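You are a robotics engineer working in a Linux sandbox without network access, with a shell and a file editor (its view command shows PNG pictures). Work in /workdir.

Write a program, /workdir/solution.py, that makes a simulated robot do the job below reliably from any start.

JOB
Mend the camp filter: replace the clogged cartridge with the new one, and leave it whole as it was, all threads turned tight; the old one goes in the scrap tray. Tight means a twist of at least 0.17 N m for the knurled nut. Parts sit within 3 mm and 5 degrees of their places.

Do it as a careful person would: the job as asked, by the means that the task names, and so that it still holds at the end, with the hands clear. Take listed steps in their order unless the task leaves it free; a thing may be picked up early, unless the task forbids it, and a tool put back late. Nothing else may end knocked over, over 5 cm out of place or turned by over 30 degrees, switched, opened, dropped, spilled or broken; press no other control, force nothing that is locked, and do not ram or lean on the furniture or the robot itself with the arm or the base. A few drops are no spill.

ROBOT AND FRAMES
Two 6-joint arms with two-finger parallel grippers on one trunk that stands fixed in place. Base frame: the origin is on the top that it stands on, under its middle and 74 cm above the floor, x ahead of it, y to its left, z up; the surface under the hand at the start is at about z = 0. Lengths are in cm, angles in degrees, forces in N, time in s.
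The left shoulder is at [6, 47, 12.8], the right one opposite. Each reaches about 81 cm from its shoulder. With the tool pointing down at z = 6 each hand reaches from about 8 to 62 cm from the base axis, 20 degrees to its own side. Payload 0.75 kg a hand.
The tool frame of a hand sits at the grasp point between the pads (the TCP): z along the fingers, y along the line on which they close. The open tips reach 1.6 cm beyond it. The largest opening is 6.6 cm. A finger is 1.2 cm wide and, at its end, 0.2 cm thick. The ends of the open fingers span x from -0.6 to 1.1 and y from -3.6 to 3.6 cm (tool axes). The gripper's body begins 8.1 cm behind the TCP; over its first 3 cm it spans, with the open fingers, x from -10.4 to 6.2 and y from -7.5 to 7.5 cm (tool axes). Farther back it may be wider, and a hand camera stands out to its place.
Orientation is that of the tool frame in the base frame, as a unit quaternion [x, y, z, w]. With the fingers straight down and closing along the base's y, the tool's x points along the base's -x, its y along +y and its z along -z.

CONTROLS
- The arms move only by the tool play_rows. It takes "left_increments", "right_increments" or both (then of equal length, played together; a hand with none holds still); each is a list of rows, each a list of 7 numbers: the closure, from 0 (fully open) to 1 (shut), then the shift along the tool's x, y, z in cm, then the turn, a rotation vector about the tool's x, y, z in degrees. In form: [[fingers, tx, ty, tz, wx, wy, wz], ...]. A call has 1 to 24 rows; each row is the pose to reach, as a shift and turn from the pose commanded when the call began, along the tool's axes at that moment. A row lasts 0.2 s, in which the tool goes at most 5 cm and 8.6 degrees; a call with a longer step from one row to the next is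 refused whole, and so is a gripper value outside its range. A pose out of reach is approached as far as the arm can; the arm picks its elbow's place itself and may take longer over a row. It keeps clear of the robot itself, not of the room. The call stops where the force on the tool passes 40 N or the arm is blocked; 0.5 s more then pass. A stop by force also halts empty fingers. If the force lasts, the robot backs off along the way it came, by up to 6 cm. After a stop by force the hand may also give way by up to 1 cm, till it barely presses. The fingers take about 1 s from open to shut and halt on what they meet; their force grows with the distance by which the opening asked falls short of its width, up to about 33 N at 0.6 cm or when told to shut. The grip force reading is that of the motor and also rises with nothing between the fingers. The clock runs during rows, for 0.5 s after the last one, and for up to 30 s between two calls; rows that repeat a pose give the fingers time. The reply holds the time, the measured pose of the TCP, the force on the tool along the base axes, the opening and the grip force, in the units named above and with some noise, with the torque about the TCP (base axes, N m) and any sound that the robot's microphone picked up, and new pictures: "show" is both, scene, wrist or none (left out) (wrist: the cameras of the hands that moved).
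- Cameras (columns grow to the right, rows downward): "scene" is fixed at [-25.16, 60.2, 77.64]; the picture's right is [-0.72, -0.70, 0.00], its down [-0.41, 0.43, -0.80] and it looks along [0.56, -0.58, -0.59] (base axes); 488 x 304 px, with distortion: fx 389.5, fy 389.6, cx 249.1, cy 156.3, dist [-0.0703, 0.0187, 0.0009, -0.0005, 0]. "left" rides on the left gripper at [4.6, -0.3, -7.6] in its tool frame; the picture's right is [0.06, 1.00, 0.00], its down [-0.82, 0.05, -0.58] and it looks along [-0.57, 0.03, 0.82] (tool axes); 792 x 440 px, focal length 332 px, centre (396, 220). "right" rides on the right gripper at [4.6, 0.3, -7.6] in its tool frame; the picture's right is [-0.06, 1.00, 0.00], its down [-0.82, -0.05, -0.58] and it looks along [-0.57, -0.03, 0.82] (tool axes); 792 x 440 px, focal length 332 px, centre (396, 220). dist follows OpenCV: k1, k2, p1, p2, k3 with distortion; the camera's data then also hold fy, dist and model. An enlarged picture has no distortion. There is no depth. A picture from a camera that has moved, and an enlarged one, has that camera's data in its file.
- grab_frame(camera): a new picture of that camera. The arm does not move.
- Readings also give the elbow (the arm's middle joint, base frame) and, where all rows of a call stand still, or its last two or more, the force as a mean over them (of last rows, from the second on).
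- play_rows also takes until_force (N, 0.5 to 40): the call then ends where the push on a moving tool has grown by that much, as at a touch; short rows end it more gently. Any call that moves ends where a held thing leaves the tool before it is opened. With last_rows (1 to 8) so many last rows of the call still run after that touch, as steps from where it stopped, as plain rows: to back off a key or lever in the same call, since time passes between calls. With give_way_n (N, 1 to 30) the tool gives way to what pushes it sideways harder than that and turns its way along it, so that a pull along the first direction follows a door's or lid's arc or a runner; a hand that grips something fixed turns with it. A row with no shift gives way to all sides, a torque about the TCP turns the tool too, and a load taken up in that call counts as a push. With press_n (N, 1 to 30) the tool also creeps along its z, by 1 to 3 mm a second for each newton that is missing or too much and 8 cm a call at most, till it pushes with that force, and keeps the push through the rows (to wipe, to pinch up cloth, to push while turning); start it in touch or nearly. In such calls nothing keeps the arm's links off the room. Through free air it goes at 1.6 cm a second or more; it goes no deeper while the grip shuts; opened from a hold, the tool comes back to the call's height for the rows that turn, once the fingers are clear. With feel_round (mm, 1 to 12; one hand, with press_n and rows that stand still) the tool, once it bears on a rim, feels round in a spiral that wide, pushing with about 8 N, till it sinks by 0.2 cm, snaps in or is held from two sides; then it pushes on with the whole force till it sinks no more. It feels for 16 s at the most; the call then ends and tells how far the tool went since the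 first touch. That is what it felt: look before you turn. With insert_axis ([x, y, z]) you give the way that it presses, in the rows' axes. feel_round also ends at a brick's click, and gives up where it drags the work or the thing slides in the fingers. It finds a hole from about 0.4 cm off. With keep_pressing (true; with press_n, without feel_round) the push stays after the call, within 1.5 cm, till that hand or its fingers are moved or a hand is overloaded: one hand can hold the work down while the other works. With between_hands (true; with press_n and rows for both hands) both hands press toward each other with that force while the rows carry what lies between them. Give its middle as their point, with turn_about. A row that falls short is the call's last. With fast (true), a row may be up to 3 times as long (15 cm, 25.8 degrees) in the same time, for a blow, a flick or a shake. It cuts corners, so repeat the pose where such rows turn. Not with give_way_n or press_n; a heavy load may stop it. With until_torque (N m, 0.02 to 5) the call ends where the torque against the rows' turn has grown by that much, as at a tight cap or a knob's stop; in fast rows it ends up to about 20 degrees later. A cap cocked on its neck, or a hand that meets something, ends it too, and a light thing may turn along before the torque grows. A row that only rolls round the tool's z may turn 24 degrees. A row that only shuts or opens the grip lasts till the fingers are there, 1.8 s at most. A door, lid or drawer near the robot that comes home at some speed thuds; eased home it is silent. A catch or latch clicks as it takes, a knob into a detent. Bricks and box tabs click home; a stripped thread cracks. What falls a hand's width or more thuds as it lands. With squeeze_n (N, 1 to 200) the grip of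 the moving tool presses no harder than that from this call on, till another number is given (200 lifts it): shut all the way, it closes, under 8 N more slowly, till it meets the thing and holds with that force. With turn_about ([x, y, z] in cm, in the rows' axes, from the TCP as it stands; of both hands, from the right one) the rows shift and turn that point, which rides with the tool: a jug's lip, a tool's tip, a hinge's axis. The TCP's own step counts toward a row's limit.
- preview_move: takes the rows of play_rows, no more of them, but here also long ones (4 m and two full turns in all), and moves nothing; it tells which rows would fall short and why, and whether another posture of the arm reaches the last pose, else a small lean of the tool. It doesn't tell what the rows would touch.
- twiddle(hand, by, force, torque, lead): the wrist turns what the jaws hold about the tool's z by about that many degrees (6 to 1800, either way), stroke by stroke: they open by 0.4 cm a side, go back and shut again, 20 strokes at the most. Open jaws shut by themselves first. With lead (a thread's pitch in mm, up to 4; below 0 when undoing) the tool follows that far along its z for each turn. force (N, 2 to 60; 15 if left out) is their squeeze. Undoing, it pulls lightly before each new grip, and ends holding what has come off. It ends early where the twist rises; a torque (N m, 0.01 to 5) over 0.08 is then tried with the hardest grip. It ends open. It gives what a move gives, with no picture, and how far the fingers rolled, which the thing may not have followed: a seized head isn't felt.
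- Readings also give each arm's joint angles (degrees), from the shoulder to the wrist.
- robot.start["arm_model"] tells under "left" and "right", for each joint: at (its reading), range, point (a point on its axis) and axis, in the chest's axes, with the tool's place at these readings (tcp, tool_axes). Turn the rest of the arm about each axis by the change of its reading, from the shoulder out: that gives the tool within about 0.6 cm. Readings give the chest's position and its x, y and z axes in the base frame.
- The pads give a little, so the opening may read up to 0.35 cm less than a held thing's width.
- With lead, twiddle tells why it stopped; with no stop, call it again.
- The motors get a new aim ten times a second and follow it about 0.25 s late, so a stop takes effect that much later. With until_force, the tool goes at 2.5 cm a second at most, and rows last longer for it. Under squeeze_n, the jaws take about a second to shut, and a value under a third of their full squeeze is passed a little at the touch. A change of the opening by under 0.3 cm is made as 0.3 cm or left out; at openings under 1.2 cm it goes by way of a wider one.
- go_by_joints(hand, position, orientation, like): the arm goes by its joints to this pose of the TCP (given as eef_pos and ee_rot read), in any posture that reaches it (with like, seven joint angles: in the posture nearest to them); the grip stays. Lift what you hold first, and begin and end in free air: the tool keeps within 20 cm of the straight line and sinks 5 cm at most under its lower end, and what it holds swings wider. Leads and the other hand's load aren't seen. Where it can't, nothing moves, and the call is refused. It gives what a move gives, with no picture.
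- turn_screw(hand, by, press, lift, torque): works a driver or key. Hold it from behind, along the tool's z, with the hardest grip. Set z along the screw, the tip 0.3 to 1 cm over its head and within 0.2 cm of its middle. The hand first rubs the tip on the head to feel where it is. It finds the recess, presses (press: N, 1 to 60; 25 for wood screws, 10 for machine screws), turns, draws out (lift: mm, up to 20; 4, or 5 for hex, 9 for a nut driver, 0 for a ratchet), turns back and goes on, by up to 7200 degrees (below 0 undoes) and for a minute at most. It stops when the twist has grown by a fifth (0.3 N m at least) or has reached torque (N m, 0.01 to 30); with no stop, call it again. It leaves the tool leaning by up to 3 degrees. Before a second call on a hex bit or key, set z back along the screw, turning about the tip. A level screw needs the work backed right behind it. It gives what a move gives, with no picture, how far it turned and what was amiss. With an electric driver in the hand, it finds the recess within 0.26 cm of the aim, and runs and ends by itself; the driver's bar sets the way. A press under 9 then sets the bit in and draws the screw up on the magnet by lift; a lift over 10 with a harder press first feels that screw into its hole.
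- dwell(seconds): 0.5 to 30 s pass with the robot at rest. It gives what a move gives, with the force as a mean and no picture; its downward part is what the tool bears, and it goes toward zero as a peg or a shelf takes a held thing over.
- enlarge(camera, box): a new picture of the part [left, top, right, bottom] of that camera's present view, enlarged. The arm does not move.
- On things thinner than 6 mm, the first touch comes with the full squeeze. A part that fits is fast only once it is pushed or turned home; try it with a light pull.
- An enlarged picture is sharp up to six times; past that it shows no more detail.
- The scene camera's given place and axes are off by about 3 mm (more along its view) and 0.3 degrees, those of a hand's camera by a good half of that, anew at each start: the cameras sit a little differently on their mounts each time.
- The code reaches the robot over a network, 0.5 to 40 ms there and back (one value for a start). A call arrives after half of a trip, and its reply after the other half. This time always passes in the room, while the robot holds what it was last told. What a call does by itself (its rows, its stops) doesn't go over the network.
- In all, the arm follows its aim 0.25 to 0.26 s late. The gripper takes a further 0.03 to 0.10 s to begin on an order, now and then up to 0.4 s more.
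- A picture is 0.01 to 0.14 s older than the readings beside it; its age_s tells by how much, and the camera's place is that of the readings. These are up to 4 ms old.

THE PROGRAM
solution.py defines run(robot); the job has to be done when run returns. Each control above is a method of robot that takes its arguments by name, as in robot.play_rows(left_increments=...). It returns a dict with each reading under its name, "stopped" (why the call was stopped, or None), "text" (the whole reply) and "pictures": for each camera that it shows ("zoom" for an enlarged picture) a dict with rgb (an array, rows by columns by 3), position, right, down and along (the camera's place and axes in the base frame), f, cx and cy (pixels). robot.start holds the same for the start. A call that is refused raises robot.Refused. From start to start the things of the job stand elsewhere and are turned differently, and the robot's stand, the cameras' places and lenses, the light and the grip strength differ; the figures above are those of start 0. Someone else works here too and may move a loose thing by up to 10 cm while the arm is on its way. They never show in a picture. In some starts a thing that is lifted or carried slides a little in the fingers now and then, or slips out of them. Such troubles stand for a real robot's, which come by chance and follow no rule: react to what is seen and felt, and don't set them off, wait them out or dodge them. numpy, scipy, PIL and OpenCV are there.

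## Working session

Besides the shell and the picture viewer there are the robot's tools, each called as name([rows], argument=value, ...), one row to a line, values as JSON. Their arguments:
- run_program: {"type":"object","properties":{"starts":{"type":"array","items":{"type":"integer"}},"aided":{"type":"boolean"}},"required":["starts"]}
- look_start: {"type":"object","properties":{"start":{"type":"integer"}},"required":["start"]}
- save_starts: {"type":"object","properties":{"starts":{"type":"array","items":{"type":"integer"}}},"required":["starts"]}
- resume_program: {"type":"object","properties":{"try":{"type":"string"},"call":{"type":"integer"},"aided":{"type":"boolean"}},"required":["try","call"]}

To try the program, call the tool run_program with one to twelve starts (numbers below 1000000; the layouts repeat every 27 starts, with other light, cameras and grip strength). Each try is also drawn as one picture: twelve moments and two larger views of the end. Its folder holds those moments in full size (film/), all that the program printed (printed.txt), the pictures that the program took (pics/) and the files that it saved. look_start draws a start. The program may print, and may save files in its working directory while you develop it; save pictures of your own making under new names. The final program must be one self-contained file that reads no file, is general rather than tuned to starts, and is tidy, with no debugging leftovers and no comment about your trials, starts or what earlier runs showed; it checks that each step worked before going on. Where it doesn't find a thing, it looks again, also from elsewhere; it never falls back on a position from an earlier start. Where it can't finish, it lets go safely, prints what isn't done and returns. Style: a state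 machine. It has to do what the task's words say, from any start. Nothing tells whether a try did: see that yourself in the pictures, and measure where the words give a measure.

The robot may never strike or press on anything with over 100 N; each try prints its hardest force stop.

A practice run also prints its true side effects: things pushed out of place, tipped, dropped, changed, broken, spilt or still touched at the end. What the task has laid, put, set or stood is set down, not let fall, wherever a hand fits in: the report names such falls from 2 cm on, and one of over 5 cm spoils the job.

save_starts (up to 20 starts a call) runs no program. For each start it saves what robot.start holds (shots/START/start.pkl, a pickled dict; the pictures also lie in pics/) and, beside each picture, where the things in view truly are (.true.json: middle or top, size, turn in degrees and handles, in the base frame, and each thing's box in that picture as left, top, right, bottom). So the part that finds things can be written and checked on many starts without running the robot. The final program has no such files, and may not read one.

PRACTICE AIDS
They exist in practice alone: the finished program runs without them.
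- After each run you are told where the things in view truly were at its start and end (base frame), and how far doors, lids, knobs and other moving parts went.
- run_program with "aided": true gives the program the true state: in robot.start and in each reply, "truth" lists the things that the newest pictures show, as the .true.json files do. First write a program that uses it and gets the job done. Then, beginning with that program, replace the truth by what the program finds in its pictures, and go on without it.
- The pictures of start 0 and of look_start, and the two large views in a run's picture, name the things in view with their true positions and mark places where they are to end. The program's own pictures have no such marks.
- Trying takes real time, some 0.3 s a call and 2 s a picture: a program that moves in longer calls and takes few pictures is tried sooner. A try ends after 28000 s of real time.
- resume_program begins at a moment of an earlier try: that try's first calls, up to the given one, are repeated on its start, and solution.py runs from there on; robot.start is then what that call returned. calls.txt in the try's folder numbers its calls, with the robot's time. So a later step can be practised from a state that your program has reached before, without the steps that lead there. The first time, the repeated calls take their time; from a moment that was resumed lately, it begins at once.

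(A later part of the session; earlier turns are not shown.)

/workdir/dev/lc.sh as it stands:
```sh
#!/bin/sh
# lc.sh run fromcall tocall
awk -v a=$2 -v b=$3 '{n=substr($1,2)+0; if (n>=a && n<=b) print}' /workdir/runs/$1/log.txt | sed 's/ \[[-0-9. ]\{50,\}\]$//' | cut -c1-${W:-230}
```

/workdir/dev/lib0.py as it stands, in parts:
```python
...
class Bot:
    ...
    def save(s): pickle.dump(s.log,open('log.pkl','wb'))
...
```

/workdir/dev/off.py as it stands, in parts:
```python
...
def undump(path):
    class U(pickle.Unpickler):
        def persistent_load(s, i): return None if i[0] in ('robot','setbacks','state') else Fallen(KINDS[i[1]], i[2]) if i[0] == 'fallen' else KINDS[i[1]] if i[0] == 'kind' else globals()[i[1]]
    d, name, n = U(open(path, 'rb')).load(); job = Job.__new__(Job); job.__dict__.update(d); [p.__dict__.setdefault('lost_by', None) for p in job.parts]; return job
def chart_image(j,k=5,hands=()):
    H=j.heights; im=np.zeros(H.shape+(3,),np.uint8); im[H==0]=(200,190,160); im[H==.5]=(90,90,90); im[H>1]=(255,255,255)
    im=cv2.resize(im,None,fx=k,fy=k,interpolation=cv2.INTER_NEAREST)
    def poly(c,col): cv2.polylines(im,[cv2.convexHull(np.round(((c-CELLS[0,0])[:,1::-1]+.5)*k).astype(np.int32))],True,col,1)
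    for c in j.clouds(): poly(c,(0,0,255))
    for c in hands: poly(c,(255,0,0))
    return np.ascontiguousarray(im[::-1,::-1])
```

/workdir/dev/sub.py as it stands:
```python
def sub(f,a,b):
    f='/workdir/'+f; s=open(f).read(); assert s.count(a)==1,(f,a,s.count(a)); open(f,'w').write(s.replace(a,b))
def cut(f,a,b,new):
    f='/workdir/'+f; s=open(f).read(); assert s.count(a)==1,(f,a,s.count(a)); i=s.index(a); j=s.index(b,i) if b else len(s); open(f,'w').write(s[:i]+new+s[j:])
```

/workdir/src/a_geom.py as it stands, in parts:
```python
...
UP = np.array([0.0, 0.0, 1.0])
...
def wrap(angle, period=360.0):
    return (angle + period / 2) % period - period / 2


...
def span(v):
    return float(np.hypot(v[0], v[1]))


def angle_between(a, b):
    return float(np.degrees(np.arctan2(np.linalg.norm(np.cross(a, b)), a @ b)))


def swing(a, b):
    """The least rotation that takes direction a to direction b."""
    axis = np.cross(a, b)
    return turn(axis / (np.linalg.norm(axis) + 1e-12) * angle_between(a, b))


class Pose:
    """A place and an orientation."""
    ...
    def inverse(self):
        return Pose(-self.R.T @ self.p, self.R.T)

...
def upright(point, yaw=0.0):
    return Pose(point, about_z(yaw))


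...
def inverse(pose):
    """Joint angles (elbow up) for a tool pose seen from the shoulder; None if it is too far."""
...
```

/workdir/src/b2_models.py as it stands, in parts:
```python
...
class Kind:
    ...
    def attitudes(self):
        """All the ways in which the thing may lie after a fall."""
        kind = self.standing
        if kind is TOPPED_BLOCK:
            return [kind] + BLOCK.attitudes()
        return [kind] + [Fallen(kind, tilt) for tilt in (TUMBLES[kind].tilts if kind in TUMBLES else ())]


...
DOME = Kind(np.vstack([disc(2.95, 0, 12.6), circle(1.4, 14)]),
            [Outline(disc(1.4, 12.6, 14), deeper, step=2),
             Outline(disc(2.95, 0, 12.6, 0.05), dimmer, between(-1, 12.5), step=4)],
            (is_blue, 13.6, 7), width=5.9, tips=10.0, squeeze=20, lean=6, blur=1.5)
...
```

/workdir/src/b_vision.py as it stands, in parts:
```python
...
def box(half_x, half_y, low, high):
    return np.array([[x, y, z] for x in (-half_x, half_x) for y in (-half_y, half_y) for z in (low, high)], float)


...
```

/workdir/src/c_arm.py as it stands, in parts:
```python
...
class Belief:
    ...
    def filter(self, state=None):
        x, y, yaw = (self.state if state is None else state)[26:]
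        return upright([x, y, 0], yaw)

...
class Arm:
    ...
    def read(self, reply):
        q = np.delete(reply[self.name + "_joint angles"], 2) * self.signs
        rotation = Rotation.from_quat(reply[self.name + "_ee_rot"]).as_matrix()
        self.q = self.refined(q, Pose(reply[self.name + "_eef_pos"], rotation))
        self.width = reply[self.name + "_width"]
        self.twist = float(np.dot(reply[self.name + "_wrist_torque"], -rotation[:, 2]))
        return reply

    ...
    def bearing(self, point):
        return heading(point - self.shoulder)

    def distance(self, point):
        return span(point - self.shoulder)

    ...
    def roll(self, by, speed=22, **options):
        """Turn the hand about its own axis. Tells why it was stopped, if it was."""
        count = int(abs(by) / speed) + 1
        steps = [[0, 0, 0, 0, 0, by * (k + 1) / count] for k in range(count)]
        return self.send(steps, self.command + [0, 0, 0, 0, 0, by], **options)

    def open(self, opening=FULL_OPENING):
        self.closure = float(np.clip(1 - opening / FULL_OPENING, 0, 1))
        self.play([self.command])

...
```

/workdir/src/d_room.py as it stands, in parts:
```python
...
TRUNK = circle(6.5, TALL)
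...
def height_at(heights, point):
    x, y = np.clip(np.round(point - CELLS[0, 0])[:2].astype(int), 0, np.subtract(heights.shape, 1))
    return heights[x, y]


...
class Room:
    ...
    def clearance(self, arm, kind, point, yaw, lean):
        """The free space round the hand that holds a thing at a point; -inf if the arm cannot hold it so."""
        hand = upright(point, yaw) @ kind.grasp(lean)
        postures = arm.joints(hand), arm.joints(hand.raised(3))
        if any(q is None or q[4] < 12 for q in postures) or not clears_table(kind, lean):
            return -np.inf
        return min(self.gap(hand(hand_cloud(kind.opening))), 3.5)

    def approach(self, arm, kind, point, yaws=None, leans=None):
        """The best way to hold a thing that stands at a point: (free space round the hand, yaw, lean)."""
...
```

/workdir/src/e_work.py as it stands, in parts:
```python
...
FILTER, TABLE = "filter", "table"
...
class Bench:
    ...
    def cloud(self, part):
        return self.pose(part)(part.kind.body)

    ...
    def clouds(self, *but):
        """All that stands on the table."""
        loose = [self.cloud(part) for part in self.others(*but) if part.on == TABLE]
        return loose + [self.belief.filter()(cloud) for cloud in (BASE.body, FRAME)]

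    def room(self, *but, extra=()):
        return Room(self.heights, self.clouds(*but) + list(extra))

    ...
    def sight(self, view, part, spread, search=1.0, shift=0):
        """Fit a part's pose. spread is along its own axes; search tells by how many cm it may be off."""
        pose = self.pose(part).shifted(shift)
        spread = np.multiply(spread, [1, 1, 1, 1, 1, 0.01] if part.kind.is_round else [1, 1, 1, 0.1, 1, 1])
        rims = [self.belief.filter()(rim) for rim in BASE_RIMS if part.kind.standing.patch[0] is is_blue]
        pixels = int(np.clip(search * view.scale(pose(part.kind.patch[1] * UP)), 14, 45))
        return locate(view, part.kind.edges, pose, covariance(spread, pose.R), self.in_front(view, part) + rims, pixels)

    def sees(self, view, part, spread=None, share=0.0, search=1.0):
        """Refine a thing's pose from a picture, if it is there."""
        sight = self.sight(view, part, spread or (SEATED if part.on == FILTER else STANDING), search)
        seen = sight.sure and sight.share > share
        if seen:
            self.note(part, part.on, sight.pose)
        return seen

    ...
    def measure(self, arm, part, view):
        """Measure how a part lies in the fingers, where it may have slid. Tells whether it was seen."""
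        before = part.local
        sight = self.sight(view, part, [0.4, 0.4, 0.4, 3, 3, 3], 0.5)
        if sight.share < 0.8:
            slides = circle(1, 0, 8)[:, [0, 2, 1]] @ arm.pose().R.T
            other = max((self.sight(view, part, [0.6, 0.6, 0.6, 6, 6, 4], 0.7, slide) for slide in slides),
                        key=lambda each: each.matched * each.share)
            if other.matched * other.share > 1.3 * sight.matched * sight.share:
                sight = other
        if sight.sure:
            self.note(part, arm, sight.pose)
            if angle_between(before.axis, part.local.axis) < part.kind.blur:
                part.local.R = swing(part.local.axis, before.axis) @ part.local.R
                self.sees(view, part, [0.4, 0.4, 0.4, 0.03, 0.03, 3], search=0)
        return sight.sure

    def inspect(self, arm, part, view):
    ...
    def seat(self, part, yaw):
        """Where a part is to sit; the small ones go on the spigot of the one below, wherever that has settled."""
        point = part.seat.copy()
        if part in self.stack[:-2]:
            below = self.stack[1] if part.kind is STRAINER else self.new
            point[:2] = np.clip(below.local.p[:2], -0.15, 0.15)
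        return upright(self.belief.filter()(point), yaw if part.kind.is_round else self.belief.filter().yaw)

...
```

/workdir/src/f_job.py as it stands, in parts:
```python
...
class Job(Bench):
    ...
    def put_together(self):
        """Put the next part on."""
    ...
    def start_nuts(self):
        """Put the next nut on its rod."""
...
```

```bash
cd /workdir && grep -n "TROUBLE\|DROPPED" runs/039_*/log.txt | cut -c1-200; cat dev/x6.py
```

```text
runs/039_start0/log.txt:101:[208 298s]  DROPPED far nut sweep at [ 29.06 -10.1   21.  ] filter [ 23.24 -10.13] [([41.8, 8.3, 1.1], 90), ([38.6, -18.4, 0.9], 0)]
runs/039_start0/log.txt:102:[208 298s] !! TROUBLE dev drop follow2 < sweep < travel < set_down < park < take_apart
runs/039_start0/log.txt:348:[552 725s]  DROPPED yoke sweep at [ 38.51 -20.14  20.98] filter [23.13 -9.99] [([29.7, -28.0, 0.5], 0)]
runs/039_start0/log.txt:349:[552 725s] !! TROUBLE dev drop follow2 < sweep < travel < hold_over < fit < put_together
runs/039_start0/log.txt:431:[678 878s]   DROPPED near nut rise at [ 44.99 -26.08  13.48] filter [ 23.12 -10.02] [([41.8, 8.3, 1.1], 90), ([59.5, -81.6, -72.9], 90)]
runs/039_start0/log.txt:432:[678 878s] !! TROUBLE dev drop follow2 < move < rise < pick < put_right < take < start_nuts
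runs/039_start0/log.txt:459:[726 931s] !! TROUBLE the near nut is nowhere to be seen find < recover
runs/039_start0/log.txt:486:[775 983s] !! TROUBLE the near nut is nowhere to be seen find < recover
runs/039_start0/log.txt:513:[824 1037s] !! TROUBLE the near nut is nowhere to be seen find < recover
runs/039_start1/log.txt:216:[371 510s]  DROPPED new cartridge rise at [ 30.51 -36.96   5.21] filter [21.96 -9.67] [([30.4, -37.1, 4.3], 0)]
runs/039_start1/log.txt:217:[371 510s] !! TROUBLE dev drop follow2 < move < rise < pick < take < put_together
runs/039_start1/log.txt:354:[550 721s] !! TROUBLE the right arm was stopped: stopped in row 5 (right hand): the held thing left the tool; the commanded pose is now the measured one play < follow < fol
runs/039_start1/log.txt:380:[595 773s]  DROPPED yoke sweep at [ 39.76 -22.18  20.91] filter [21.96 -9.76] [([41.0, -24.4, 0.5], 0)]
runs/039_start1/log.txt:381:[595 773s] !! TROUBLE dev drop follow2 < sweep < travel < hold_over < fit < put_together
runs/039_start1/log.txt:409:[637 820s]  DROPPED yoke sweep at [ 33.47 -15.32  20.79] filter [21.98 -9.81] [([33.5, -15.5, 0.5], 0)]
runs/039_start1/log.txt:410:[637 820s] !! TROUBLE dev drop follow2 < sweep < travel < hold_over < fit < put_together
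runs/039_start11/log.txt:155:[268 376s]  DROPPED dome rise at [22.15 -4.98 20.18] filter [22.33 -5.02] [([22.0, -5.0, 10.0], 0)]
runs/039_start11/log.txt:156:[268 376s] !! TROUBLE dev drop follow2 < move < rise < pick < take < take_apart
runs/039_start11/log.txt:264:[434 588s]  DROPPED new cartridge sweep at [ 39.45 -18.7   20.81] filter [22.29 -4.99] [([39.3, -18.1, 4.3], 0)]
runs/039_start11/log.txt:265:[434 588s] !! TROUBLE dev drop follow2 < sweep < travel < hold_over < fit < put_together
runs/039_start11/log.txt:318:[512 677s]  DROPPED seal ring sweep at [ 35.89 -50.29  21.  ] filter [22.26 -4.93] [([33.3, -52.9, 0.4], 0)]
runs/039_start11/log.txt:319:[512 677s] !! TROUBLE dev drop follow2 < sweep < travel < hold_over < fit < put_together
runs/039_start12/log.txt:161:[301 425s]  DROPPED dome sweep at [ 40.15 -44.62  20.98] filter [ 38.3 -14.8] [([23.7, -44.1, 3.0], 90)]
runs/039_start12/log.txt:162:[301 425s] !! TROUBLE dev drop follow2 < sweep < travel < set_down < park < take_apart
runs/039_start12/log.txt:280:[479 639s] !! TROUBLE the seal ring is not under the hand close_on < pick < take < put_together
runs/039_start12/log.txt:302:[517 684s]  DROPPED seal ring rise at [ 44.55 -53.62  17.75] filter [ 38.22 -14.8 ] [([43.5, -55.5, 0.4], 0)]
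runs/039_start12/log.txt:303:[517 684s] !! TROUBLE dev drop follow2 < move < rise < pick < take < put_together
runs/039_start12/log.txt:376:[611 786s] !! TROUBLE there is no room for the hand at the dome put_right < take < put_together
runs/039_start12/log.txt:388:[629 805s] !! TROUBLE there is no room for the hand at the dome put_right < take < put_together
runs/039_start12/log.txt:400:[647 824s] !! TROUBLE there is no room for the hand at the dome put_right < take < put_together
runs/039_start12/log.txt:412:[664 841s] !! TROUBLE there is no room for the hand at the dome put_right < take < put_together
runs/039_start14/log.txt:22:[56 59s] !! TROUBLE the filter is not where it was look_at_filter < find_roll_axis < take_apart
runs/039_start14/log.txt:143:[270 359s]  DROPPED dome sweep at [ 42.48 -30.52  20.85] filter [ 36.85 -15.15] [([32.5, -31.0, 3.0], 90)]
runs/039_start14/log.txt:144:[270 359s] !! TROUBLE dev drop follow2 < sweep < travel < set_down < park < take_apart
runs/039_start14/log.txt:187:[338 436s]  DROPPED seal ring sweep at [ 30.36 -14.56  20.88] filter [ 36.85 -15.16] []
runs/039_start14/log.txt:188:[338 436s] !! TROUBLE dev drop follow2 < sweep < travel < set_down < park < take_apart
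runs/039_start14/log.txt:276:[470 593s]    DROPPED seal ring sweep at [ 23.82 -15.29  21.03] filter [ 36.85 -15.15] [([28.9, -18.3, 0.4], 180)]
runs/039_start14/log.txt:277:[470 593s] !! TROUBLE dev drop follow2 < sweep < travel < set_down < park < put_right < take < put_together
runs/039_start14/log.txt:296:[499 624s] !! TROUBLE there is no room for the hand at the seal ring put_right < take < put_together
runs/039_start14/log.txt:308:[517 641s] !! TROUBLE there is no room for the hand at the seal ring put_right < take < put_together
runs/039_start14/log.txt:320:[535 658s] !! TROUBLE there is no room for the hand at the seal ring put_right < take < put_together
runs/039_start16/log.txt:27:[67 75s]  DROPPED new cartridge sweep at [ 13.32 -26.18  20.86] filter [ 27.13 -14.8 ] [([13.4, -26.4, 4.3], 0)]
runs/039_start16/log.txt:28:[67 75s] !! TROUBLE dev drop follow2 < sweep < travel < set_down < park < make_room
runs/039_start16/log.txt:258:[429 556s] !! TROUBLE the seal ring is not under the hand close_on < pick < take < put_together
runs/039_start16/log.txt:298:[494 636s]  DROPPED seal ring sweep at [ 38.37 -44.93  21.02] filter [ 27.22 -14.68] [([38.0, -44.9, 0.4], 0)]
runs/039_start16/log.txt:299:[494 636s] !! TROUBLE dev drop follow2 < sweep < travel < hold_over < fit < put_together
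runs/039_start16/log.txt:385:[615 774s]  DROPPED dome sweep at [ 39.94 -35.61  20.8 ] filter [ 27.26 -14.69] [([37.5, -45.4, 3.0], 90)]
runs/039_start16/log.txt:386:[615 774s] !! TROUBLE dev drop follow2 < sweep < travel < hold_over < fit < put_together
runs/039_start2/log.txt:158:[294 400s]  DROPPED dome rise at [ 33.13 -11.02  18.71] filter [ 33.23 -11.06] [([31.8, -11.0, 10.0], 0)]
runs/039_start2/log.txt:159:[294 400s] !! TROUBLE dev drop follow2 < move < rise < pick < take < take_apart
runs/039_start2/log.txt:209:[374 500s]  DROPPED seal ring rise at [ 33.09 -11.    14.95] filter [ 33.24 -11.02] [([31.9, -11.0, 11.2], 0)]
runs/039_start2/log.txt:210:[374 500s] !! TROUBLE dev drop follow2 < move < rise < pick < take < take_apart
runs/039_start2/log.txt:364:[588 751s]  DROPPED dome sweep at [ 42.63 -38.74  20.84] filter [ 33.28 -10.98] [([68.1, -69.6, -71.0], 90)]
runs/039_start2/log.txt:365:[588 751s] !! TROUBLE dev drop follow2 < sweep < travel < hold_over < fit < put_together
runs/039_start2/log.txt:392:[642 814s] !! TROUBLE the dome is nowhere to be seen find < recover
runs/039_start2/log.txt:419:[694 874s] !! TROUBLE the dome is nowhere to be seen find < recover
runs/039_start2/log.txt:446:[745 934s] !! TROUBLE the dome is nowhere to be seen find < recover
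runs/039_start20/log.txt:170:[321 443s]  DROPPED carbon block rise at [ 37.38 -14.06  14.63] filter [ 37.36 -14.07] [([36.9, -14.0, 13.2], 0)]
runs/039_start20/log.txt:171:[321 443s] !! TROUBLE dev drop follow2 < move < rise < pick < take < take_apart
runs/039_start20/log.txt:206:[377 510s]  DROPPED seal ring sweep at [ 21.28 -14.92  21.1 ] filter [ 37.35 -14.05] [([20.7, -15.0, 0.4], 0)]
runs/039_start20/log.txt:207:[377 510s] !! TROUBLE dev drop follow2 < sweep < travel < set_down < park < take_apart
runs/039_start20/log.txt:325:[547 711s]  DROPPED carbon block sweep at [ 46.56 -28.3   20.88] filter [ 37.36 -14.01] [([46.0, -27.9, 1.6], 0)]
runs/039_start20/log.txt:326:[547 711s] !! TROUBLE dev drop follow2 < sweep < travel < hold_over < fit < put_together
runs/039_start20/log.txt:406:[648 822s] !! TROUBLE the yoke is not under the hand close_on < pick < take < put_together
runs/039_start20/log.txt:456:[717 897s] !! TROUBLE the yoke is nowhere to be seen find < take < put_together
runs/039_start20/log.txt:506:[783 969s] !! TROUBLE the yoke is nowhere to be seen find < take < put_together
runs/039_start20/log.txt:556:[849 1042s] !! TROUBLE the yoke is nowhere to be seen find < take < put_together
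runs/039_start21/log.txt:157:[298 415s]  DROPPED dome rise at [28.11 -8.31 16.99] filter [28.07 -8.23] [([27.5, -8.2, 10.0], 0)]
runs/039_start21/log.txt:158:[298 415s] !! TROUBLE dev drop follow2 < move < rise < pick < take < take_apart
runs/039_start21/log.txt:243:[428 586s]  DROPPED clogged cartridge sweep at [22.54 20.48 20.79] filter [28.1  -8.22] [([17.4, 30.7, 2.1], 90)]
runs/039_start21/log.txt:244:[428 586s] !! TROUBLE dev drop follow2 < sweep < travel < find < scrap_old
runs/039_start21/log.txt:346:[589 799s]  DROPPED seal ring rise at [ 30.74 -38.2    9.44] filter [28.1 -8.2] [([30.1, -38.1, 0.4], 0)]
runs/039_start21/log.txt:347:[589 799s] !! TROUBLE dev drop follow2 < move < rise < pick < take < put_together
runs/039_start26/log.txt:120:[230 316s]  DROPPED far nut sweep at [ 37.77 -32.64  21.  ] filter [ 37.19 -14.3 ] [([49.9, -45.3, 0.9], 0), ([22.4, -6.5, 0.9], 0)]
runs/039_start26/log.txt:121:[230 316s] !! TROUBLE dev drop follow2 < sweep < travel < set_down < park < take_apart
runs/039_start26/log.txt:181:[321 427s]  DROPPED carbon block rise at [ 37.15 -14.37  18.32] filter [ 37.17 -14.32] [([36.9, -14.4, 13.2], 0)]
runs/039_start26/log.txt:182:[321 427s] !! TROUBLE dev drop follow2 < move < rise < pick < take < take_apart
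runs/039_start26/log.txt:270:[457 601s]  DROPPED new cartridge sweep at [ 26.32 -16.5   20.93] filter [ 37.17 -14.34] [([23.4, -23.5, 2.1], 90)]
runs/039_start26/log.txt:271:[457 601s] !! TROUBLE dev drop follow2 < sweep < travel < hold_over < fit < put_together
runs/039_start4/log.txt:160:[297 412s]  DROPPED dome sweep at [ 49.11 -39.3   21.26] filter [22.18 -6.11] [([45.8, -51.2, 3.0], 90)]
runs/039_start4/log.txt:161:[297 412s] !! TROUBLE dev drop follow2 < sweep < travel < set_down < park < take_apart
runs/039_start4/log.txt:286:[482 635s]  DROPPED seal ring sweep at [ 21.6  -20.12  21.15] filter [22.08 -6.04] [([23.0, -22.0, 0.4], 0)]
runs/039_start4/log.txt:287:[482 635s] !! TROUBLE dev drop follow2 < sweep < travel < hold_over < fit < put_together
runs/039_start4/log.txt:404:[651 840s]    DROPPED dome sweep at [ 52.18 -49.12  23.95] filter [22.04 -6.07] [([53.9, -39.0, 3.0], 90)]
runs/039_start4/log.txt:405:[651 840s] !! TROUBLE dev drop follow2 < sweep < travel < set_down < park < put_right < take < put_together
runs/039_start5/log.txt:26:[65 74s]  DROPPED new cartridge rise at [ 39.18 -26.75  13.66] filter [ 36.75 -10.08] [([39.5, -26.6, 4.3], 0)]
runs/039_start5/log.txt:27:[65 74s] !! TROUBLE dev drop follow2 < move < rise < pick < take < make_room
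runs/039_start5/log.txt:165:[296 400s]  DROPPED yoke sweep at [ 46.34 -31.9   20.98] filter [ 36.89 -13.86] [([46.4, -31.9, 0.5], 0)]
runs/039_start5/log.txt:166:[296 400s] !! TROUBLE dev drop follow2 < sweep < travel < set_down < park < take_apart
runs/039_start5/log.txt:257:[432 573s]  DROPPED clogged cartridge rise at [16.14  3.11 17.96] filter [ 36.88 -13.91] [([16.2, 3.0, 4.3], 0)]
runs/039_start5/log.txt:258:[432 573s] !! TROUBLE dev drop follow2 < move < rise < pick < take < scrap_old
runs/039_start5/log.txt:478:[724 919s] !! TROUBLE the right arm was stopped: stopped in row 5 (right hand): the force on the tool passed its limit at 40 N (the readings are from after the stop); the c

# ---- recovery test: let go in mid carry
import random
_f2 = Arm.follow; PLAN = {}; CARRY = [0, None]; NDROPS = 3; SEED = 1
def follow2(arm, path):
    job = JOB[0]; part = job and job.held(arm); path = list(path)
    if not part: 
        if job and not any(job.held(a) for a in (job.arm, job.helper)): CARRY[1] = None
        return _f2(arm, path)
    if not PLAN:
        r = random.Random(str(SPY[0].start['pictures']['right']['rgb'][100:110, 100].tolist()) + str(SEED))
        for k in r.sample(range(1, 17), NDROPS): PLAN[k] = (r.choice(['rise', 'sweep']), r.uniform(0.1, 0.9))
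    if CARRY[1] is not part: CARRY[0] += 1; CARRY[1] = part
    names = [f.name for f in traceback.extract_stack(limit=4)]
    phase, share = PLAN.get(CARRY[0], (None, 0))
    if phase in names and len(path) > 3 and arm.closure == 1:
        PLAN[CARRY[0]] = (None, 0); k = max(int(len(path) * share), 1)
        _f2(arm, path[:k]); at = job.pose(part).p
        arm.closure = max(1 - (part.kind.width + 0.6) / 6.6, 0); _f2(arm, path[k:k + 2]); SPY[0].dwell(seconds=1); arm.shut(20); SPY[0].dwell(seconds=2)
        SPY[0].grab_frame(camera='scene')
        log('DROPPED', part.name, phase, 'at', at, 'filter', job.belief.filter().p[:2], [(t['centre'], t['tilt']) for t in SPY[0].truth.get(NAMES.get(part.name, part.name), [])])
        raise Trouble('dev drop')
    return _f2(arm, path)
Arm.follow = follow2
```

```bash
cd /workdir && for f in runs/030_*/log.txt runs/033_*/log.txt runs/038_*/log.txt runs/039_*/log.txt runs/040_*/log.txt; do grep -H "TROUBLE.*left the tool" $f | sed 's/the commanded pose is now the measured one//; s/!! TROUBLE the//; s/arm was stopped: stopped in row//; s/the held thing left the tool;//' | cut -c6-200; done; echo; grep -h "TROUBLE" runs/033_*/log.txt runs/040_*/log.txt | sed 's/^\[[^]]*\] *//' | cut -c1-140 | sort | uniq -c | sort -rn; cat dev/off.py; sed -n 1,40p dev/ff.py
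```

```text
030_start16/log.txt:[243 331s]  right  9 (right hand):   play < follow < sweep < travel < set_down < park < take_apart
030_start3/log.txt:[711 894s]  right  4 (right hand):   play < follow < move < take < put_together
033_start12/log.txt:[857 1204s] !! TROUBLE turning the far nut was stopped: stopped in row 6 (right hand):   turn_nut < run_down < run_nuts_down
033_start17/log.txt:[412 555s]  right  10 (right hand):   play < follow < move < rise < take < put_together
039_start1/log.txt:[550 721s]  right  5 (right hand):   play < follow < follow < follow2 < move < rise < pick < take < put_together
040_start104/log.txt:[60 66s]  right  5 (right hand):   play < follow < follow < move < rise < pick < take < make_room

      4 !! TROUBLE the dome did not go all the way down fit < put_together
      3 !! TROUBLE there is no room for the hand at the new cartridge put_right < take < make_room
      3 !! TROUBLE the new cartridge is nowhere to be seen find < recover
      3 !! TROUBLE row 1 steps farther than a row can; nothing moved _answer < call < call < send < play < follow < relax < free_hand < recover
      2 !! TROUBLE the fingers did not close well on the clogged cartridge close_on < take < scrap_old
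      1 !! TROUBLE turning the far nut was stopped: stopped in row 6 (right hand): the held thing left the tool; the commanded pose is now the measu
      1 !! TROUBLE the yoke is not under the hand close_on < take < put_together
      1 !! TROUBLE the yoke is not under the hand close_on < pick < take < put_together
      1 !! TROUBLE the seal ring is not under the hand close_on < take < put_together
      1 !! TROUBLE the right arm was stopped: stopped in row 5 (right hand): the held thing left the tool; the commanded pose is now the measured on
      1 !! TROUBLE the right arm was stopped: stopped in row 5 (right hand): the force on the tool passed its limit at 40 N (the readings are from a
      1 !! TROUBLE the right arm was stopped: stopped in row 10 (right hand): the held thing left the tool; the commanded pose is now the measured o
      1 !! TROUBLE the near nut is not seen in the hand inspect < hold_over < start_nut < start_nuts
      1 !! TROUBLE row 1 steps farther than a row can; nothing moved _answer < call < call < send < play < follow < sweep < travel < find < scrap_ol
import pickle,zlib,glob,sys,os
import numpy as np
for f in ['/workdir/src/a_geom.py','/workdir/src/b_vision.py','/workdir/src/b2_models.py','/workdir/src/c_arm.py','/workdir/src/d_room.py','/workdir/src/e_work.py','/workdir/src/f_job.py']: exec(open(f).read().replace('return Sighting(pose, information, int(close.sum()), int(due.sum()))','s = Sighting(pose, information, int(close.sum()), int(due.sum())); s.pixels = seen[close]; return s'))
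Sighting.pixels=()
np.set_printoptions(precision=2, suppress=True, linewidth=220)
from PIL import Image
def load(f):
    d=pickle.loads(zlib.decompress(open(f,'rb').read())); v=View.__new__(View); v.__dict__.update(d)
    v.image=(cv2.imdecode(v.image,1) if v.image.ndim<3 else v.image).astype(np.float32); v.camera=Pose(*d['camera']); return v
def sheet(ims,cols,out='/workdir/pics/m.png'):
    h=max(i.shape[0] for i in ims); w=max(i.shape[1] for i in ims); rows=(len(ims)+cols-1)//cols
    W=np.zeros((h*rows,w*cols,3),np.uint8)
    for k,i in enumerate(ims): W[k//cols*h:k//cols*h+i.shape[0],k%cols*w:k%cols*w+i.shape[1]]=i
    Image.fromarray(W).save(out)
def ortho(v,origin,ex,ey,xr,yr,px=25,gamma=1.0,grid=1):
    xs=np.arange(xr[0],xr[1],1/px); ys=np.arange(yr[1],yr[0],-1/px)
    P=origin+xs[None,:,None]*ex+ys[:,None,None]*ey
    im=np.nan_to_num(v.colours(v.project(P))); im=(255*(im/255)**gamma).astype(np.uint8).copy()
    ov=im.copy()
    for x in np.arange(np.ceil(xr[0]),xr[1],grid):
        c=int(round((x-xr[0])*px)); cv2.line(ov,(c,0),(c,len(ys)),(255,0,0) if x%5==0 else (255,255,0),1)
    for y in np.arange(np.ceil(yr[0]),yr[1],grid):
        c=int(round((yr[1]-y)*px)); cv2.line(ov,(0,c),(len(xs),c),(255,0,0) if y%5==0 else (255,255,0),1)
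    return cv2.addWeighted(im,.7,ov,.3,0)
def draw(v,edges,pose,s=None,blockers=()):
    im=np.clip(v.image,0,255).astype(np.uint8).copy(); k=2
    im=cv2.resize(im,None,fx=k,fy=k,interpolation=cv2.INTER_CUBIC)
    for e,P,px,n in traced(v,edges,pose,v.cover(blockers)):
        for p in px: cv2.circle(im,tuple(np.round((p+.5)*k-.5).astype(int)),0,(255,255,0),-1)
    if s is not None:
        for p in s.pixels: cv2.circle(im,tuple(np.round((p+.5)*k-.5).astype(int)),1,(255,0,255),-1)
    return im
def crop(im,v,P,m=25,size=420):
    px=v.project(P)*2; lo=np.maximum(px.min(0)-m,0).astype(int); hi=np.minimum(px.max(0)+m,im.shape[1::-1]).astype(int)
    c=im[lo[1]:hi[1],lo[0]:hi[0]]; s=size/max(c.shape[:2]); return cv2.resize(c,None,fx=s,fy=s,interpolation=cv2.INTER_AREA)
KINDS = dict(NUT=NUT, YOKE=YOKE, DOME=DOME, STRAINER=STRAINER, BLOCK=BLOCK, TOPPED_BLOCK=TOPPED_BLOCK, RING=RING, CARTRIDGE=CARTRIDGE, TRAY=TRAY)
def undump(path):
    class U(pickle.Unpickler):
        def persistent_load(s, i): return None if i[0] in ('robot','setbacks','state') else Fallen(KINDS[i[1]], i[2]) if i[0] == 'fallen' else KINDS[i[1]] if i[0] == 'kind' else globals()[i[1]]
    d, name, n = U(open(path, 'rb')).load(); job = Job.__new__(Job); job.__dict__.update(d); [p.__dict__.setdefault('lost_by', None) for p in job.parts]; return job
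def chart_image(j,k=5,hands=()):
    H=j.heights; im=np.zeros(H.shape+(3,),np.uint8); im[H==0]=(200,190,160); im[H==.5]=(90,90,90); im[H>1]=(255,255,255)
    im=cv2.resize(im,None,fx=k,fy=k,interpolation=cv2.INTER_NEAREST)
    def poly(c,col): cv2.polylines(im,[cv2.convexHull(np.round(((c-CELLS[0,0])[:,1::-1]+.5)*k).astype(np.int32))],True,col,1)
    for c in j.clouds(): poly(c,(0,0,255))
    for c in hands: poly(c,(255,0,0))
    return np.ascontiguousarray(im[::-1,::-1])
exec(open('/workdir/dev/off.py').read())
def setup(run,n):
    v=load(glob.glob('runs/%s/v%04d_*.pkl'%(run,int(n)))[0]); st=[f for f in sorted(glob.glob('runs/%s/s*.pk'%run)) if int(os.path.basename(f)[1:5])<=int(n)]
    job=undump(st[-1]); job.belief.state[26:]=v.filter
    for p in job.parts:
        if p.name in v.parts: o=v.parts[p.name]; job.note(p,o[0] if o[0] in (FILTER,TABLE) else TABLE,Pose(*o[1:]))
    return job,v
if __name__=='__main__':
  ims=[]
  for a in sys.argv[1:]:
    run,n,*what=a.split(':'); job,v=setup(run,n)
    if not what:
        bl=[job.cloud(p) for p in job.others(job.tray)]; F=job.belief.filter(); E=BASE.edges+ROD_EDGES; s=locate(v,E,F,[.1,.1,.1,.2,.2,.2],bl); print(a,s.matched,s.share)
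        ims.append(cv2.resize(draw(v,E,s.pose,s,bl),(792,440),interpolation=cv2.INTER_AREA))
    else:
        p=next(p for p in job.parts if p.name==what[0].replace('_',' ')); kind=p.kind.standing if len(what)<2 else Fallen(p.kind.standing,float(what[1])); P=Pose(*v.parts[p.name][1:])
        s=locate(v,kind.edges,P,[.4,.4,.4,3,3,3],search=14); print(a,s.matched,s.share,[(t['centre'],t['tilt']) for t in v.truth.get({'dome':'filter dome','far nut':'knurled nut','near nut':'knurled nut'}.get(p.name,p.name),[])],P.p)
        ims.append(crop(draw(v,kind.edges,s.pose,s),v,s.pose(kind.body),m=60,size=395))
  sheet(ims,2 if any(i.shape[1]>500 for i in ims) else 4)
```

```bash
cd /workdir && cp -r src src_bak7 && python3 - <<'E'
exec(open('dev/sub.py').read())
sub('src/e_work.py','''            if angle_between(before.axis, part.local.axis) < part.kind.blur:
                part.local.R = swing(part.local.axis, before.axis) @ part.local.R
                self.sees(view, part, [0.4, 0.4, 0.4, 0.03, 0.03, 3], search=0)
        return sight.sure
''','''            if angle_between(before.axis, part.local.axis) < self.blur(part):
                top, R = part.kind.patch[1] * UP, swing(part.local.axis, before.axis) @ part.local.R
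                part.local = Pose(part.local(top) - R @ top, R)
                self.sees(view, part, [0.4, 0.4, 0.4, 0.03, 0.03, 3], search=0)
        return sight.sure

    def blur(self, part):
        """By how many degrees a held part's tilt may be misjudged: more, if the parts inside it show through."""
        way = self.pose(part).p - self.seat(part, 0).p
        return part.kind.blur + 3 * (part.kind is DOME and span(way) < 1.5 and way[2] < part.gates[0] - 1)
''')
E
cat > dev/mc2.py <<'E'
exec(open('/workdir/dev/off.py').read())
from multiprocessing import Pool
import collections
def can(job,part):
    arm,kind,pose=job.arm,part.kind,job.pose(part); room=job.room(part)
    yaws=None if kind.is_round else [pose.yaw,pose.yaw+180]
    if room.approach(arm,kind,pose.p,yaws,[0,15,-15,30,-30,42])[0]>0: return 'ok'
    if hasattr(room,'way_out') and room.way_out(arm,kind,pose): return 'out'
    return 'NO'
def gap_to(job,part,others):
    c=job.cloud(part)[:,:2].astype(np.float32); h=cv2.convexHull(c); H=h[:,0]; H=np.vstack([H+(np.roll(H,1,0)-H)*t for t in (0,.25,.5,.75)])
    g=min(-cv2.pointPolygonTest(o,(float(p[0]),float(p[1])),True) for o in others for p in H[::max(1,len(H)//60)])
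    return min(g,min(-cv2.pointPolygonTest(h,(float(p[0]),float(p[1])),True) for o in others for p in o[::max(1,len(o)//12),0]))
def do(run):
    out=[]; rng=np.random.default_rng(abs(hash(run))%1000)
    for f in sorted(glob.glob(run+'/s*put_together.pk'))[:4]+sorted(glob.glob(run+'/s*start_nuts.pk'))[:1]:
        job=undump(f); part=next((p for p in [job.new]+job.stack+job.nuts if p.on==TABLE),None)
        if part is None or part.kind.tilt: continue
        F=job.belief.filter(); kinds=part.kind.attitudes()
        others=[cv2.convexHull(c[:,:2].astype(np.float32)) for c in job.clouds(part)[:-2]+[F(box(9.5,6,0,3)),F(box(1,.45,1,2)+[-10.5,-2,0]),F(box(1,.45,1,2)+[10.5,2,0]),TRUNK]]
        n=0
        while n<6:
            part.kind=kinds[rng.integers(len(kinds))]
            part.local=upright(F([rng.uniform(-20,20),rng.uniform(-16,16),0]),rng.uniform(0,360))
            g=gap_to(job,part,others)
            if g<0 or g>2.5 or height_at(job.heights,part.local.p)>1: continue
            n+=1; out.append((part.name.split()[-1]+'%d'%part.kind.tilt,can(job,part),round(g,1),round(job.arm.distance(part.local.p)),f[5:],F.inverse()(part.local.p)[:2].round(),round(wrap(part.local.yaw-F.yaw))))
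    return out
if __name__=='__main__':
    R=sum(Pool(8).map(do,sorted(glob.glob('runs/033_*')+glob.glob('runs/040_*'))),[])
    C=collections.Counter((r[0],r[1]) for r in R)
    for k in sorted({r[0] for r in R}): print(k,[C[k,x] for x in ('ok','out','NO')])
    print(len(R),sum(r[1]=='NO' for r in R))
    for r in [r for r in R if r[1]=='NO'][:int(sys.argv[1])]: print(*r)
E
time PYTHONHASHSEED=0 python3 dev/mc2.py 40
```

```text
block0 [52, 0, 10]
block155 [15, 0, 13]
block90 [20, 0, 16]
cartridge0 [70, 0, 7]
cartridge90 [31, 0, 24]
dome0 [67, 0, 3]
dome90 [34, 0, 16]
nut0 [11, 0, 12]
nut180 [11, 0, 19]
nut42 [7, 0, 24]
nut90 [11, 0, 25]
ring0 [50, 0, 15]
ring90 [21, 0, 46]
630 230
cartridge90 NO 0.4 38 033_start10/s0405_put_together.pk [-15.  -2.] 48
cartridge90 NO 1.8 59 033_start10/s0405_put_together.pk [17.  5.] -149
cartridge90 NO 1.0 57 033_start10/s0405_put_together.pk [  3. -12.] -44
block155 NO 1.2 56 033_start10/s0473_put_together.pk [  3. -10.] -156
block0 NO 0.5 58 033_start10/s0473_put_together.pk [12. -1.] -163
dome0 NO 0.6 60 033_start10/s0507_put_together.pk [  9. -10.] 165
nut90 NO 2.4 36 033_start10/s0591_start_nuts.pk [-13.   2.] 121
nut42 NO 1.5 39 033_start10/s0591_start_nuts.pk [-3.  9.] 156
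nut42 NO 0.4 56 033_start10/s0591_start_nuts.pk [11. -1.] 50
nut180 NO 2.0 57 033_start10/s0591_start_nuts.pk [14.  4.] -42
nut90 NO 2.4 61 033_start10/s0591_start_nuts.pk [13. -7.] 80
nut90 NO 2.4 45 033_start10/s0591_start_nuts.pk [ 4. 10.] 0
cartridge90 NO 0.0 60 033_start12/s0397_put_together.pk [12. -6.] 75
cartridge90 NO 1.2 61 033_start12/s0397_put_together.pk [ 10. -10.] 60
ring90 NO 1.1 37 033_start12/s0430_put_together.pk [-7.  8.] -78
ring90 NO 0.0 53 033_start12/s0430_put_together.pk [11.  6.] 78
block90 NO 0.2 52 033_start12/s0463_put_together.pk [11.  8.] 2
dome90 NO 0.1 34 033_start12/s0494_put_together.pk [-13.   5.] -102
dome90 NO 0.7 37 033_start12/s0494_put_together.pk [-15.  -0.] 85
nut180 NO 0.8 34 033_start12/s0722_start_nuts.pk [-10.   8.] 130
nut42 NO 2.2 59 033_start12/s0722_start_nuts.pk [ 8. -9.] 136
nut42 NO 0.7 57 033_start12/s0722_start_nuts.pk [14.  1.] 123
nut42 NO 0.1 31 033_start12/s0722_start_nuts.pk [-20.   3.] 165
ring0 NO 0.1 41 033_start13/s0441_put_together.pk [-13.  -4.] 53
ring90 NO 1.1 53 033_start13/s0441_put_together.pk [ 0. -9.] 150
ring90 NO 1.8 53 033_start13/s0441_put_together.pk [-1. -9.] 141
block90 NO 0.6 52 033_start13/s0490_put_together.pk [-2. -9.] 64
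nut180 NO 0.6 57 033_start13/s0616_start_nuts.pk [13.  3.] -75
nut90 NO 1.2 44 033_start13/s0616_start_nuts.pk [-11.  -6.] 11
nut0 NO 2.3 61 033_start13/s0616_start_nuts.pk [13. -6.] 92
nut90 NO 0.7 40 033_start13/s0616_start_nuts.pk [-3.  8.] 66
nut90 NO 0.9 58 033_start13/s0616_start_nuts.pk [14.  1.] -120
cartridge90 NO 1.5 57 033_start15/s0405_put_together.pk [14.  8.] 170
ring0 NO 1.3 34 033_start15/s0435_put_together.pk [-13.   3.] 166
ring90 NO 2.2 60 033_start15/s0435_put_together.pk [12. -5.] 13
ring90 NO 0.5 35 033_start15/s0435_put_together.pk [-11.   5.] -163
ring90 NO 2.0 55 033_start15/s0435_put_together.pk [12.  8.] -4
block155 NO 0.7 48 033_start15/s0473_put_together.pk [ 6. 15.] 39
dome90 NO 1.2 43 033_start15/s0504_put_together.pk [-0. 10.] -180
nut42 NO 0.4 33 033_start15/s0594_start_nuts.pk [-20.  -3.] 11
real	0m9.142s
user	0m17.325s
sys	0m0.183s
```

```bash
cd /workdir && W=170 dev/lc.sh 039_start12 596 612; ls runs/039_start12/s06*; cat > dev/t35.py <<'E'
exec(open('/workdir/dev/off.py').read())
job=undump(sys.argv[1]); part=next(p for p in job.parts if p.name==sys.argv[2].replace('_',' ')); arm=job.arm; pose=job.pose(part); kind=part.kind; room=job.room(part)
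print(pose.p,pose.yaw,kind.tilt,arm.distance(pose.p),arm.bearing(pose.p))
for yaw in ([pose.yaw,pose.yaw+180] if not kind.is_round else range(0,360,30)):
    print(round(yaw),[round(room.clearance(arm,kind,pose.p,yaw,lean),1) for lean in (-42,-30,-15,0,15,30,42,55)])
Image.fromarray(chart_image(job,6)).save('pics/m.png')
E
python3 dev/t35.py runs/039_start12/s0611_recover.pk dome; python3 dev/t35.py $(ls runs/039_start14/s0499*) seal_ring;  python3 dev/t35.py $(ls runs/040_start104/*recover.pk | tail -1) new_cartridge
```

```text
[596 771s]  filter r True 249/0.94 F [ 38.25 -14.82] 85.8 err [0.95 0.08] -1.2 tilt 0
[596 771s]  sees carbon block True 240/0.81 [0.21 0.03 2.42] tilt [ 0.24 -0.07] true [37.2, -15.0, 15.8] tilt 0 err [0.97 0.1  0.1 ]
[596 771s]  line_up carbon block 50.83 0.80 [0. 0. 0.]
[598 773s]   filter r True 279/0.95 F [ 38.25 -14.82] 85.8 err [0.95 0.08] -1.2 tilt 0
[598 773s]   sees carbon block True 239/0.80 [0.21 0.03 2.43] tilt [-0.07  0.24] true [37.3, -15.1, 14.5] tilt 0 err [0.97 0.09 0.16]
[599 774s]   settled [-0.02  0.02 -0.01] [-0.04  0.17  0.01]
[600 775s]  nod 0.45 -> 0.40 z 14.76 F [-3.7, -2.8, 1.7]
[601 776s]  nod 0.45 -> 0.63 z 14.13 F [-9.2, -10.2, -3.1]
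[602 777s]  nod 0.45 -> 0.06 z 14.07 F [-10.6, -10.3, 1.7]
[604 778s]  filter r True 261/0.97 F [ 38.27 -14.81] 85.8 err [0.97 0.09] -1.2 tilt 0
[604 778s]  sees carbon block True 240/0.81 [0.22 0.03 2.41] tilt [0.8  0.69] true [37.3, -14.9, 13.2] tilt 1 err [0.98 0.04 0.12]
[607 781s]  filter r True 326/0.94 F [ 38.26 -14.82] 85.8 err [0.96 0.08] -1.2 tilt 0
[607 781s]  sees carbon block True 270/0.88 [-0.05 -0.   11.57] tilt [0. 0.] true [37.2, -15.0, 13.2] tilt 0 err [1.06 0.13 0.07]
[607 781s] == STATE put_together 21:58:27
[607 781s] take r dome
[607 781s]  find r dome
[611 786s]   sees dome True 128/0.86 [ 23.11 -42.17   0.05] tilt [-0.  0.] true [23.7, -44.1, 3.0] tilt 90 err [ 0.45  0.23 -0.  ]
[611 786s]  put_right r dome
[611 786s] !! TROUBLE there is no room for the hand at the dome put_right < take < put_together
[611 786s] == STATE recover 21:58:30
runs/039_start12/s0607_put_together.pk
runs/039_start12/s0611_recover.pk
runs/039_start12/s0626_put_together.pk
runs/039_start12/s0629_recover.pk
runs/039_start12/s0644_put_together.pk
runs/039_start12/s0647_recover.pk
runs/039_start12/s0662_put_together.pk
runs/039_start12/s0664_give_up.pk
[ 23.11 -42.17   0.05] 121.52332528693437 90.0 17.75720124308169 15.79775680044008
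122 [-inf, -inf, -inf, -0.5, -0.5, -0.5, -0.5, -0.5]
302 [-0.5, -0.5, -0.5, -0.5, -inf, -inf, -inf, -0.5]
[ 28.71 -18.35   0.05] 89.86714261782555 0 36.568894914590516 51.60737815275724
0 [-inf, -0.5, -0.5, -0.5, -0.5, -0.5, 1.5, -inf]
30 [-inf, -0.5, -0.5, -0.5, -0.5, -0.5, -0.5, -inf]
60 [-inf, -0.5, -0.5, -0.5, -0.5, -inf, -inf, -inf]
90 [-inf, -0.5, -0.5, -0.5, -0.5, -0.5, -0.5, -inf]
120 [-inf, -0.5, -0.5, -0.5, -0.5, -0.5, -0.5, -inf]
150 [-inf, -0.5, -0.5, -0.5, -0.5, -0.5, -0.5, -inf]
180 [-inf, 1.5, 1.5, -0.5, -0.5, -0.5, -0.5, -inf]
210 [-inf, -0.5, -0.5, -0.5, -0.5, -0.5, -0.5, -inf]
240 [-inf, -inf, -0.5, -inf, -inf, -inf, -inf, -inf]
270 [-inf, -0.5, -0.5, -0.5, -0.5, -0.5, -0.5, -inf]
300 [-inf, -0.5, -0.5, -0.5, -0.5, -0.5, -0.5, -inf]
330 [-inf, -0.5, -0.5, -0.5, -0.5, -0.5, -0.5, -inf]
[ 19.44 -11.85  -0.14] 124.99206297905617 90.0 37.6477535841775 69.06587519689357
125 [-0.5, -0.5, -0.5, -0.5, -0.5, -0.5, -0.5, -0.5]
305 [-0.5, -0.5, -0.5, -0.5, -0.5, -0.5, -0.5, -0.5]
```

View /workdir/pics/m.png

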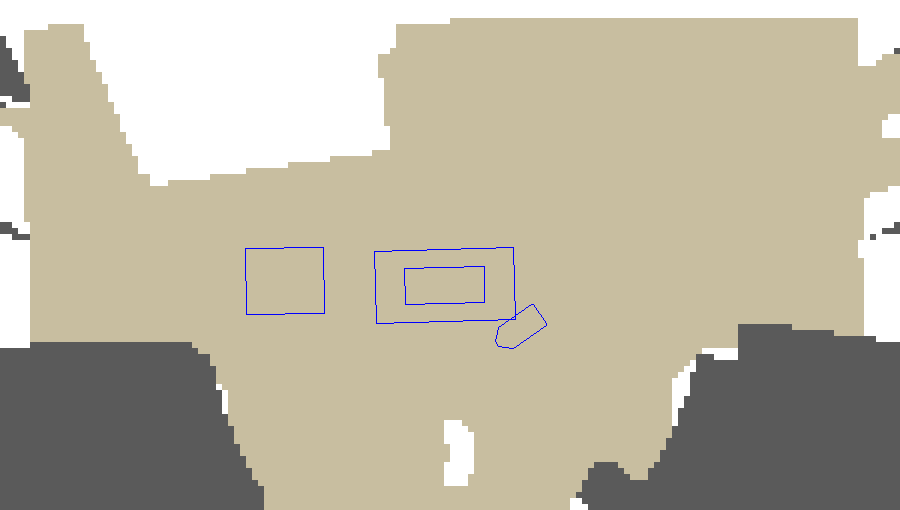

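```bash
cd /workdir && cp pics/m.png pics/m2.png; python3 dev/t35.py runs/039_start12/s0611_recover.pk dome >/dev/null; cp pics/m.png pics/m3.png; cp pics/m2.png pics/m.png
```

```text
(no output)
```

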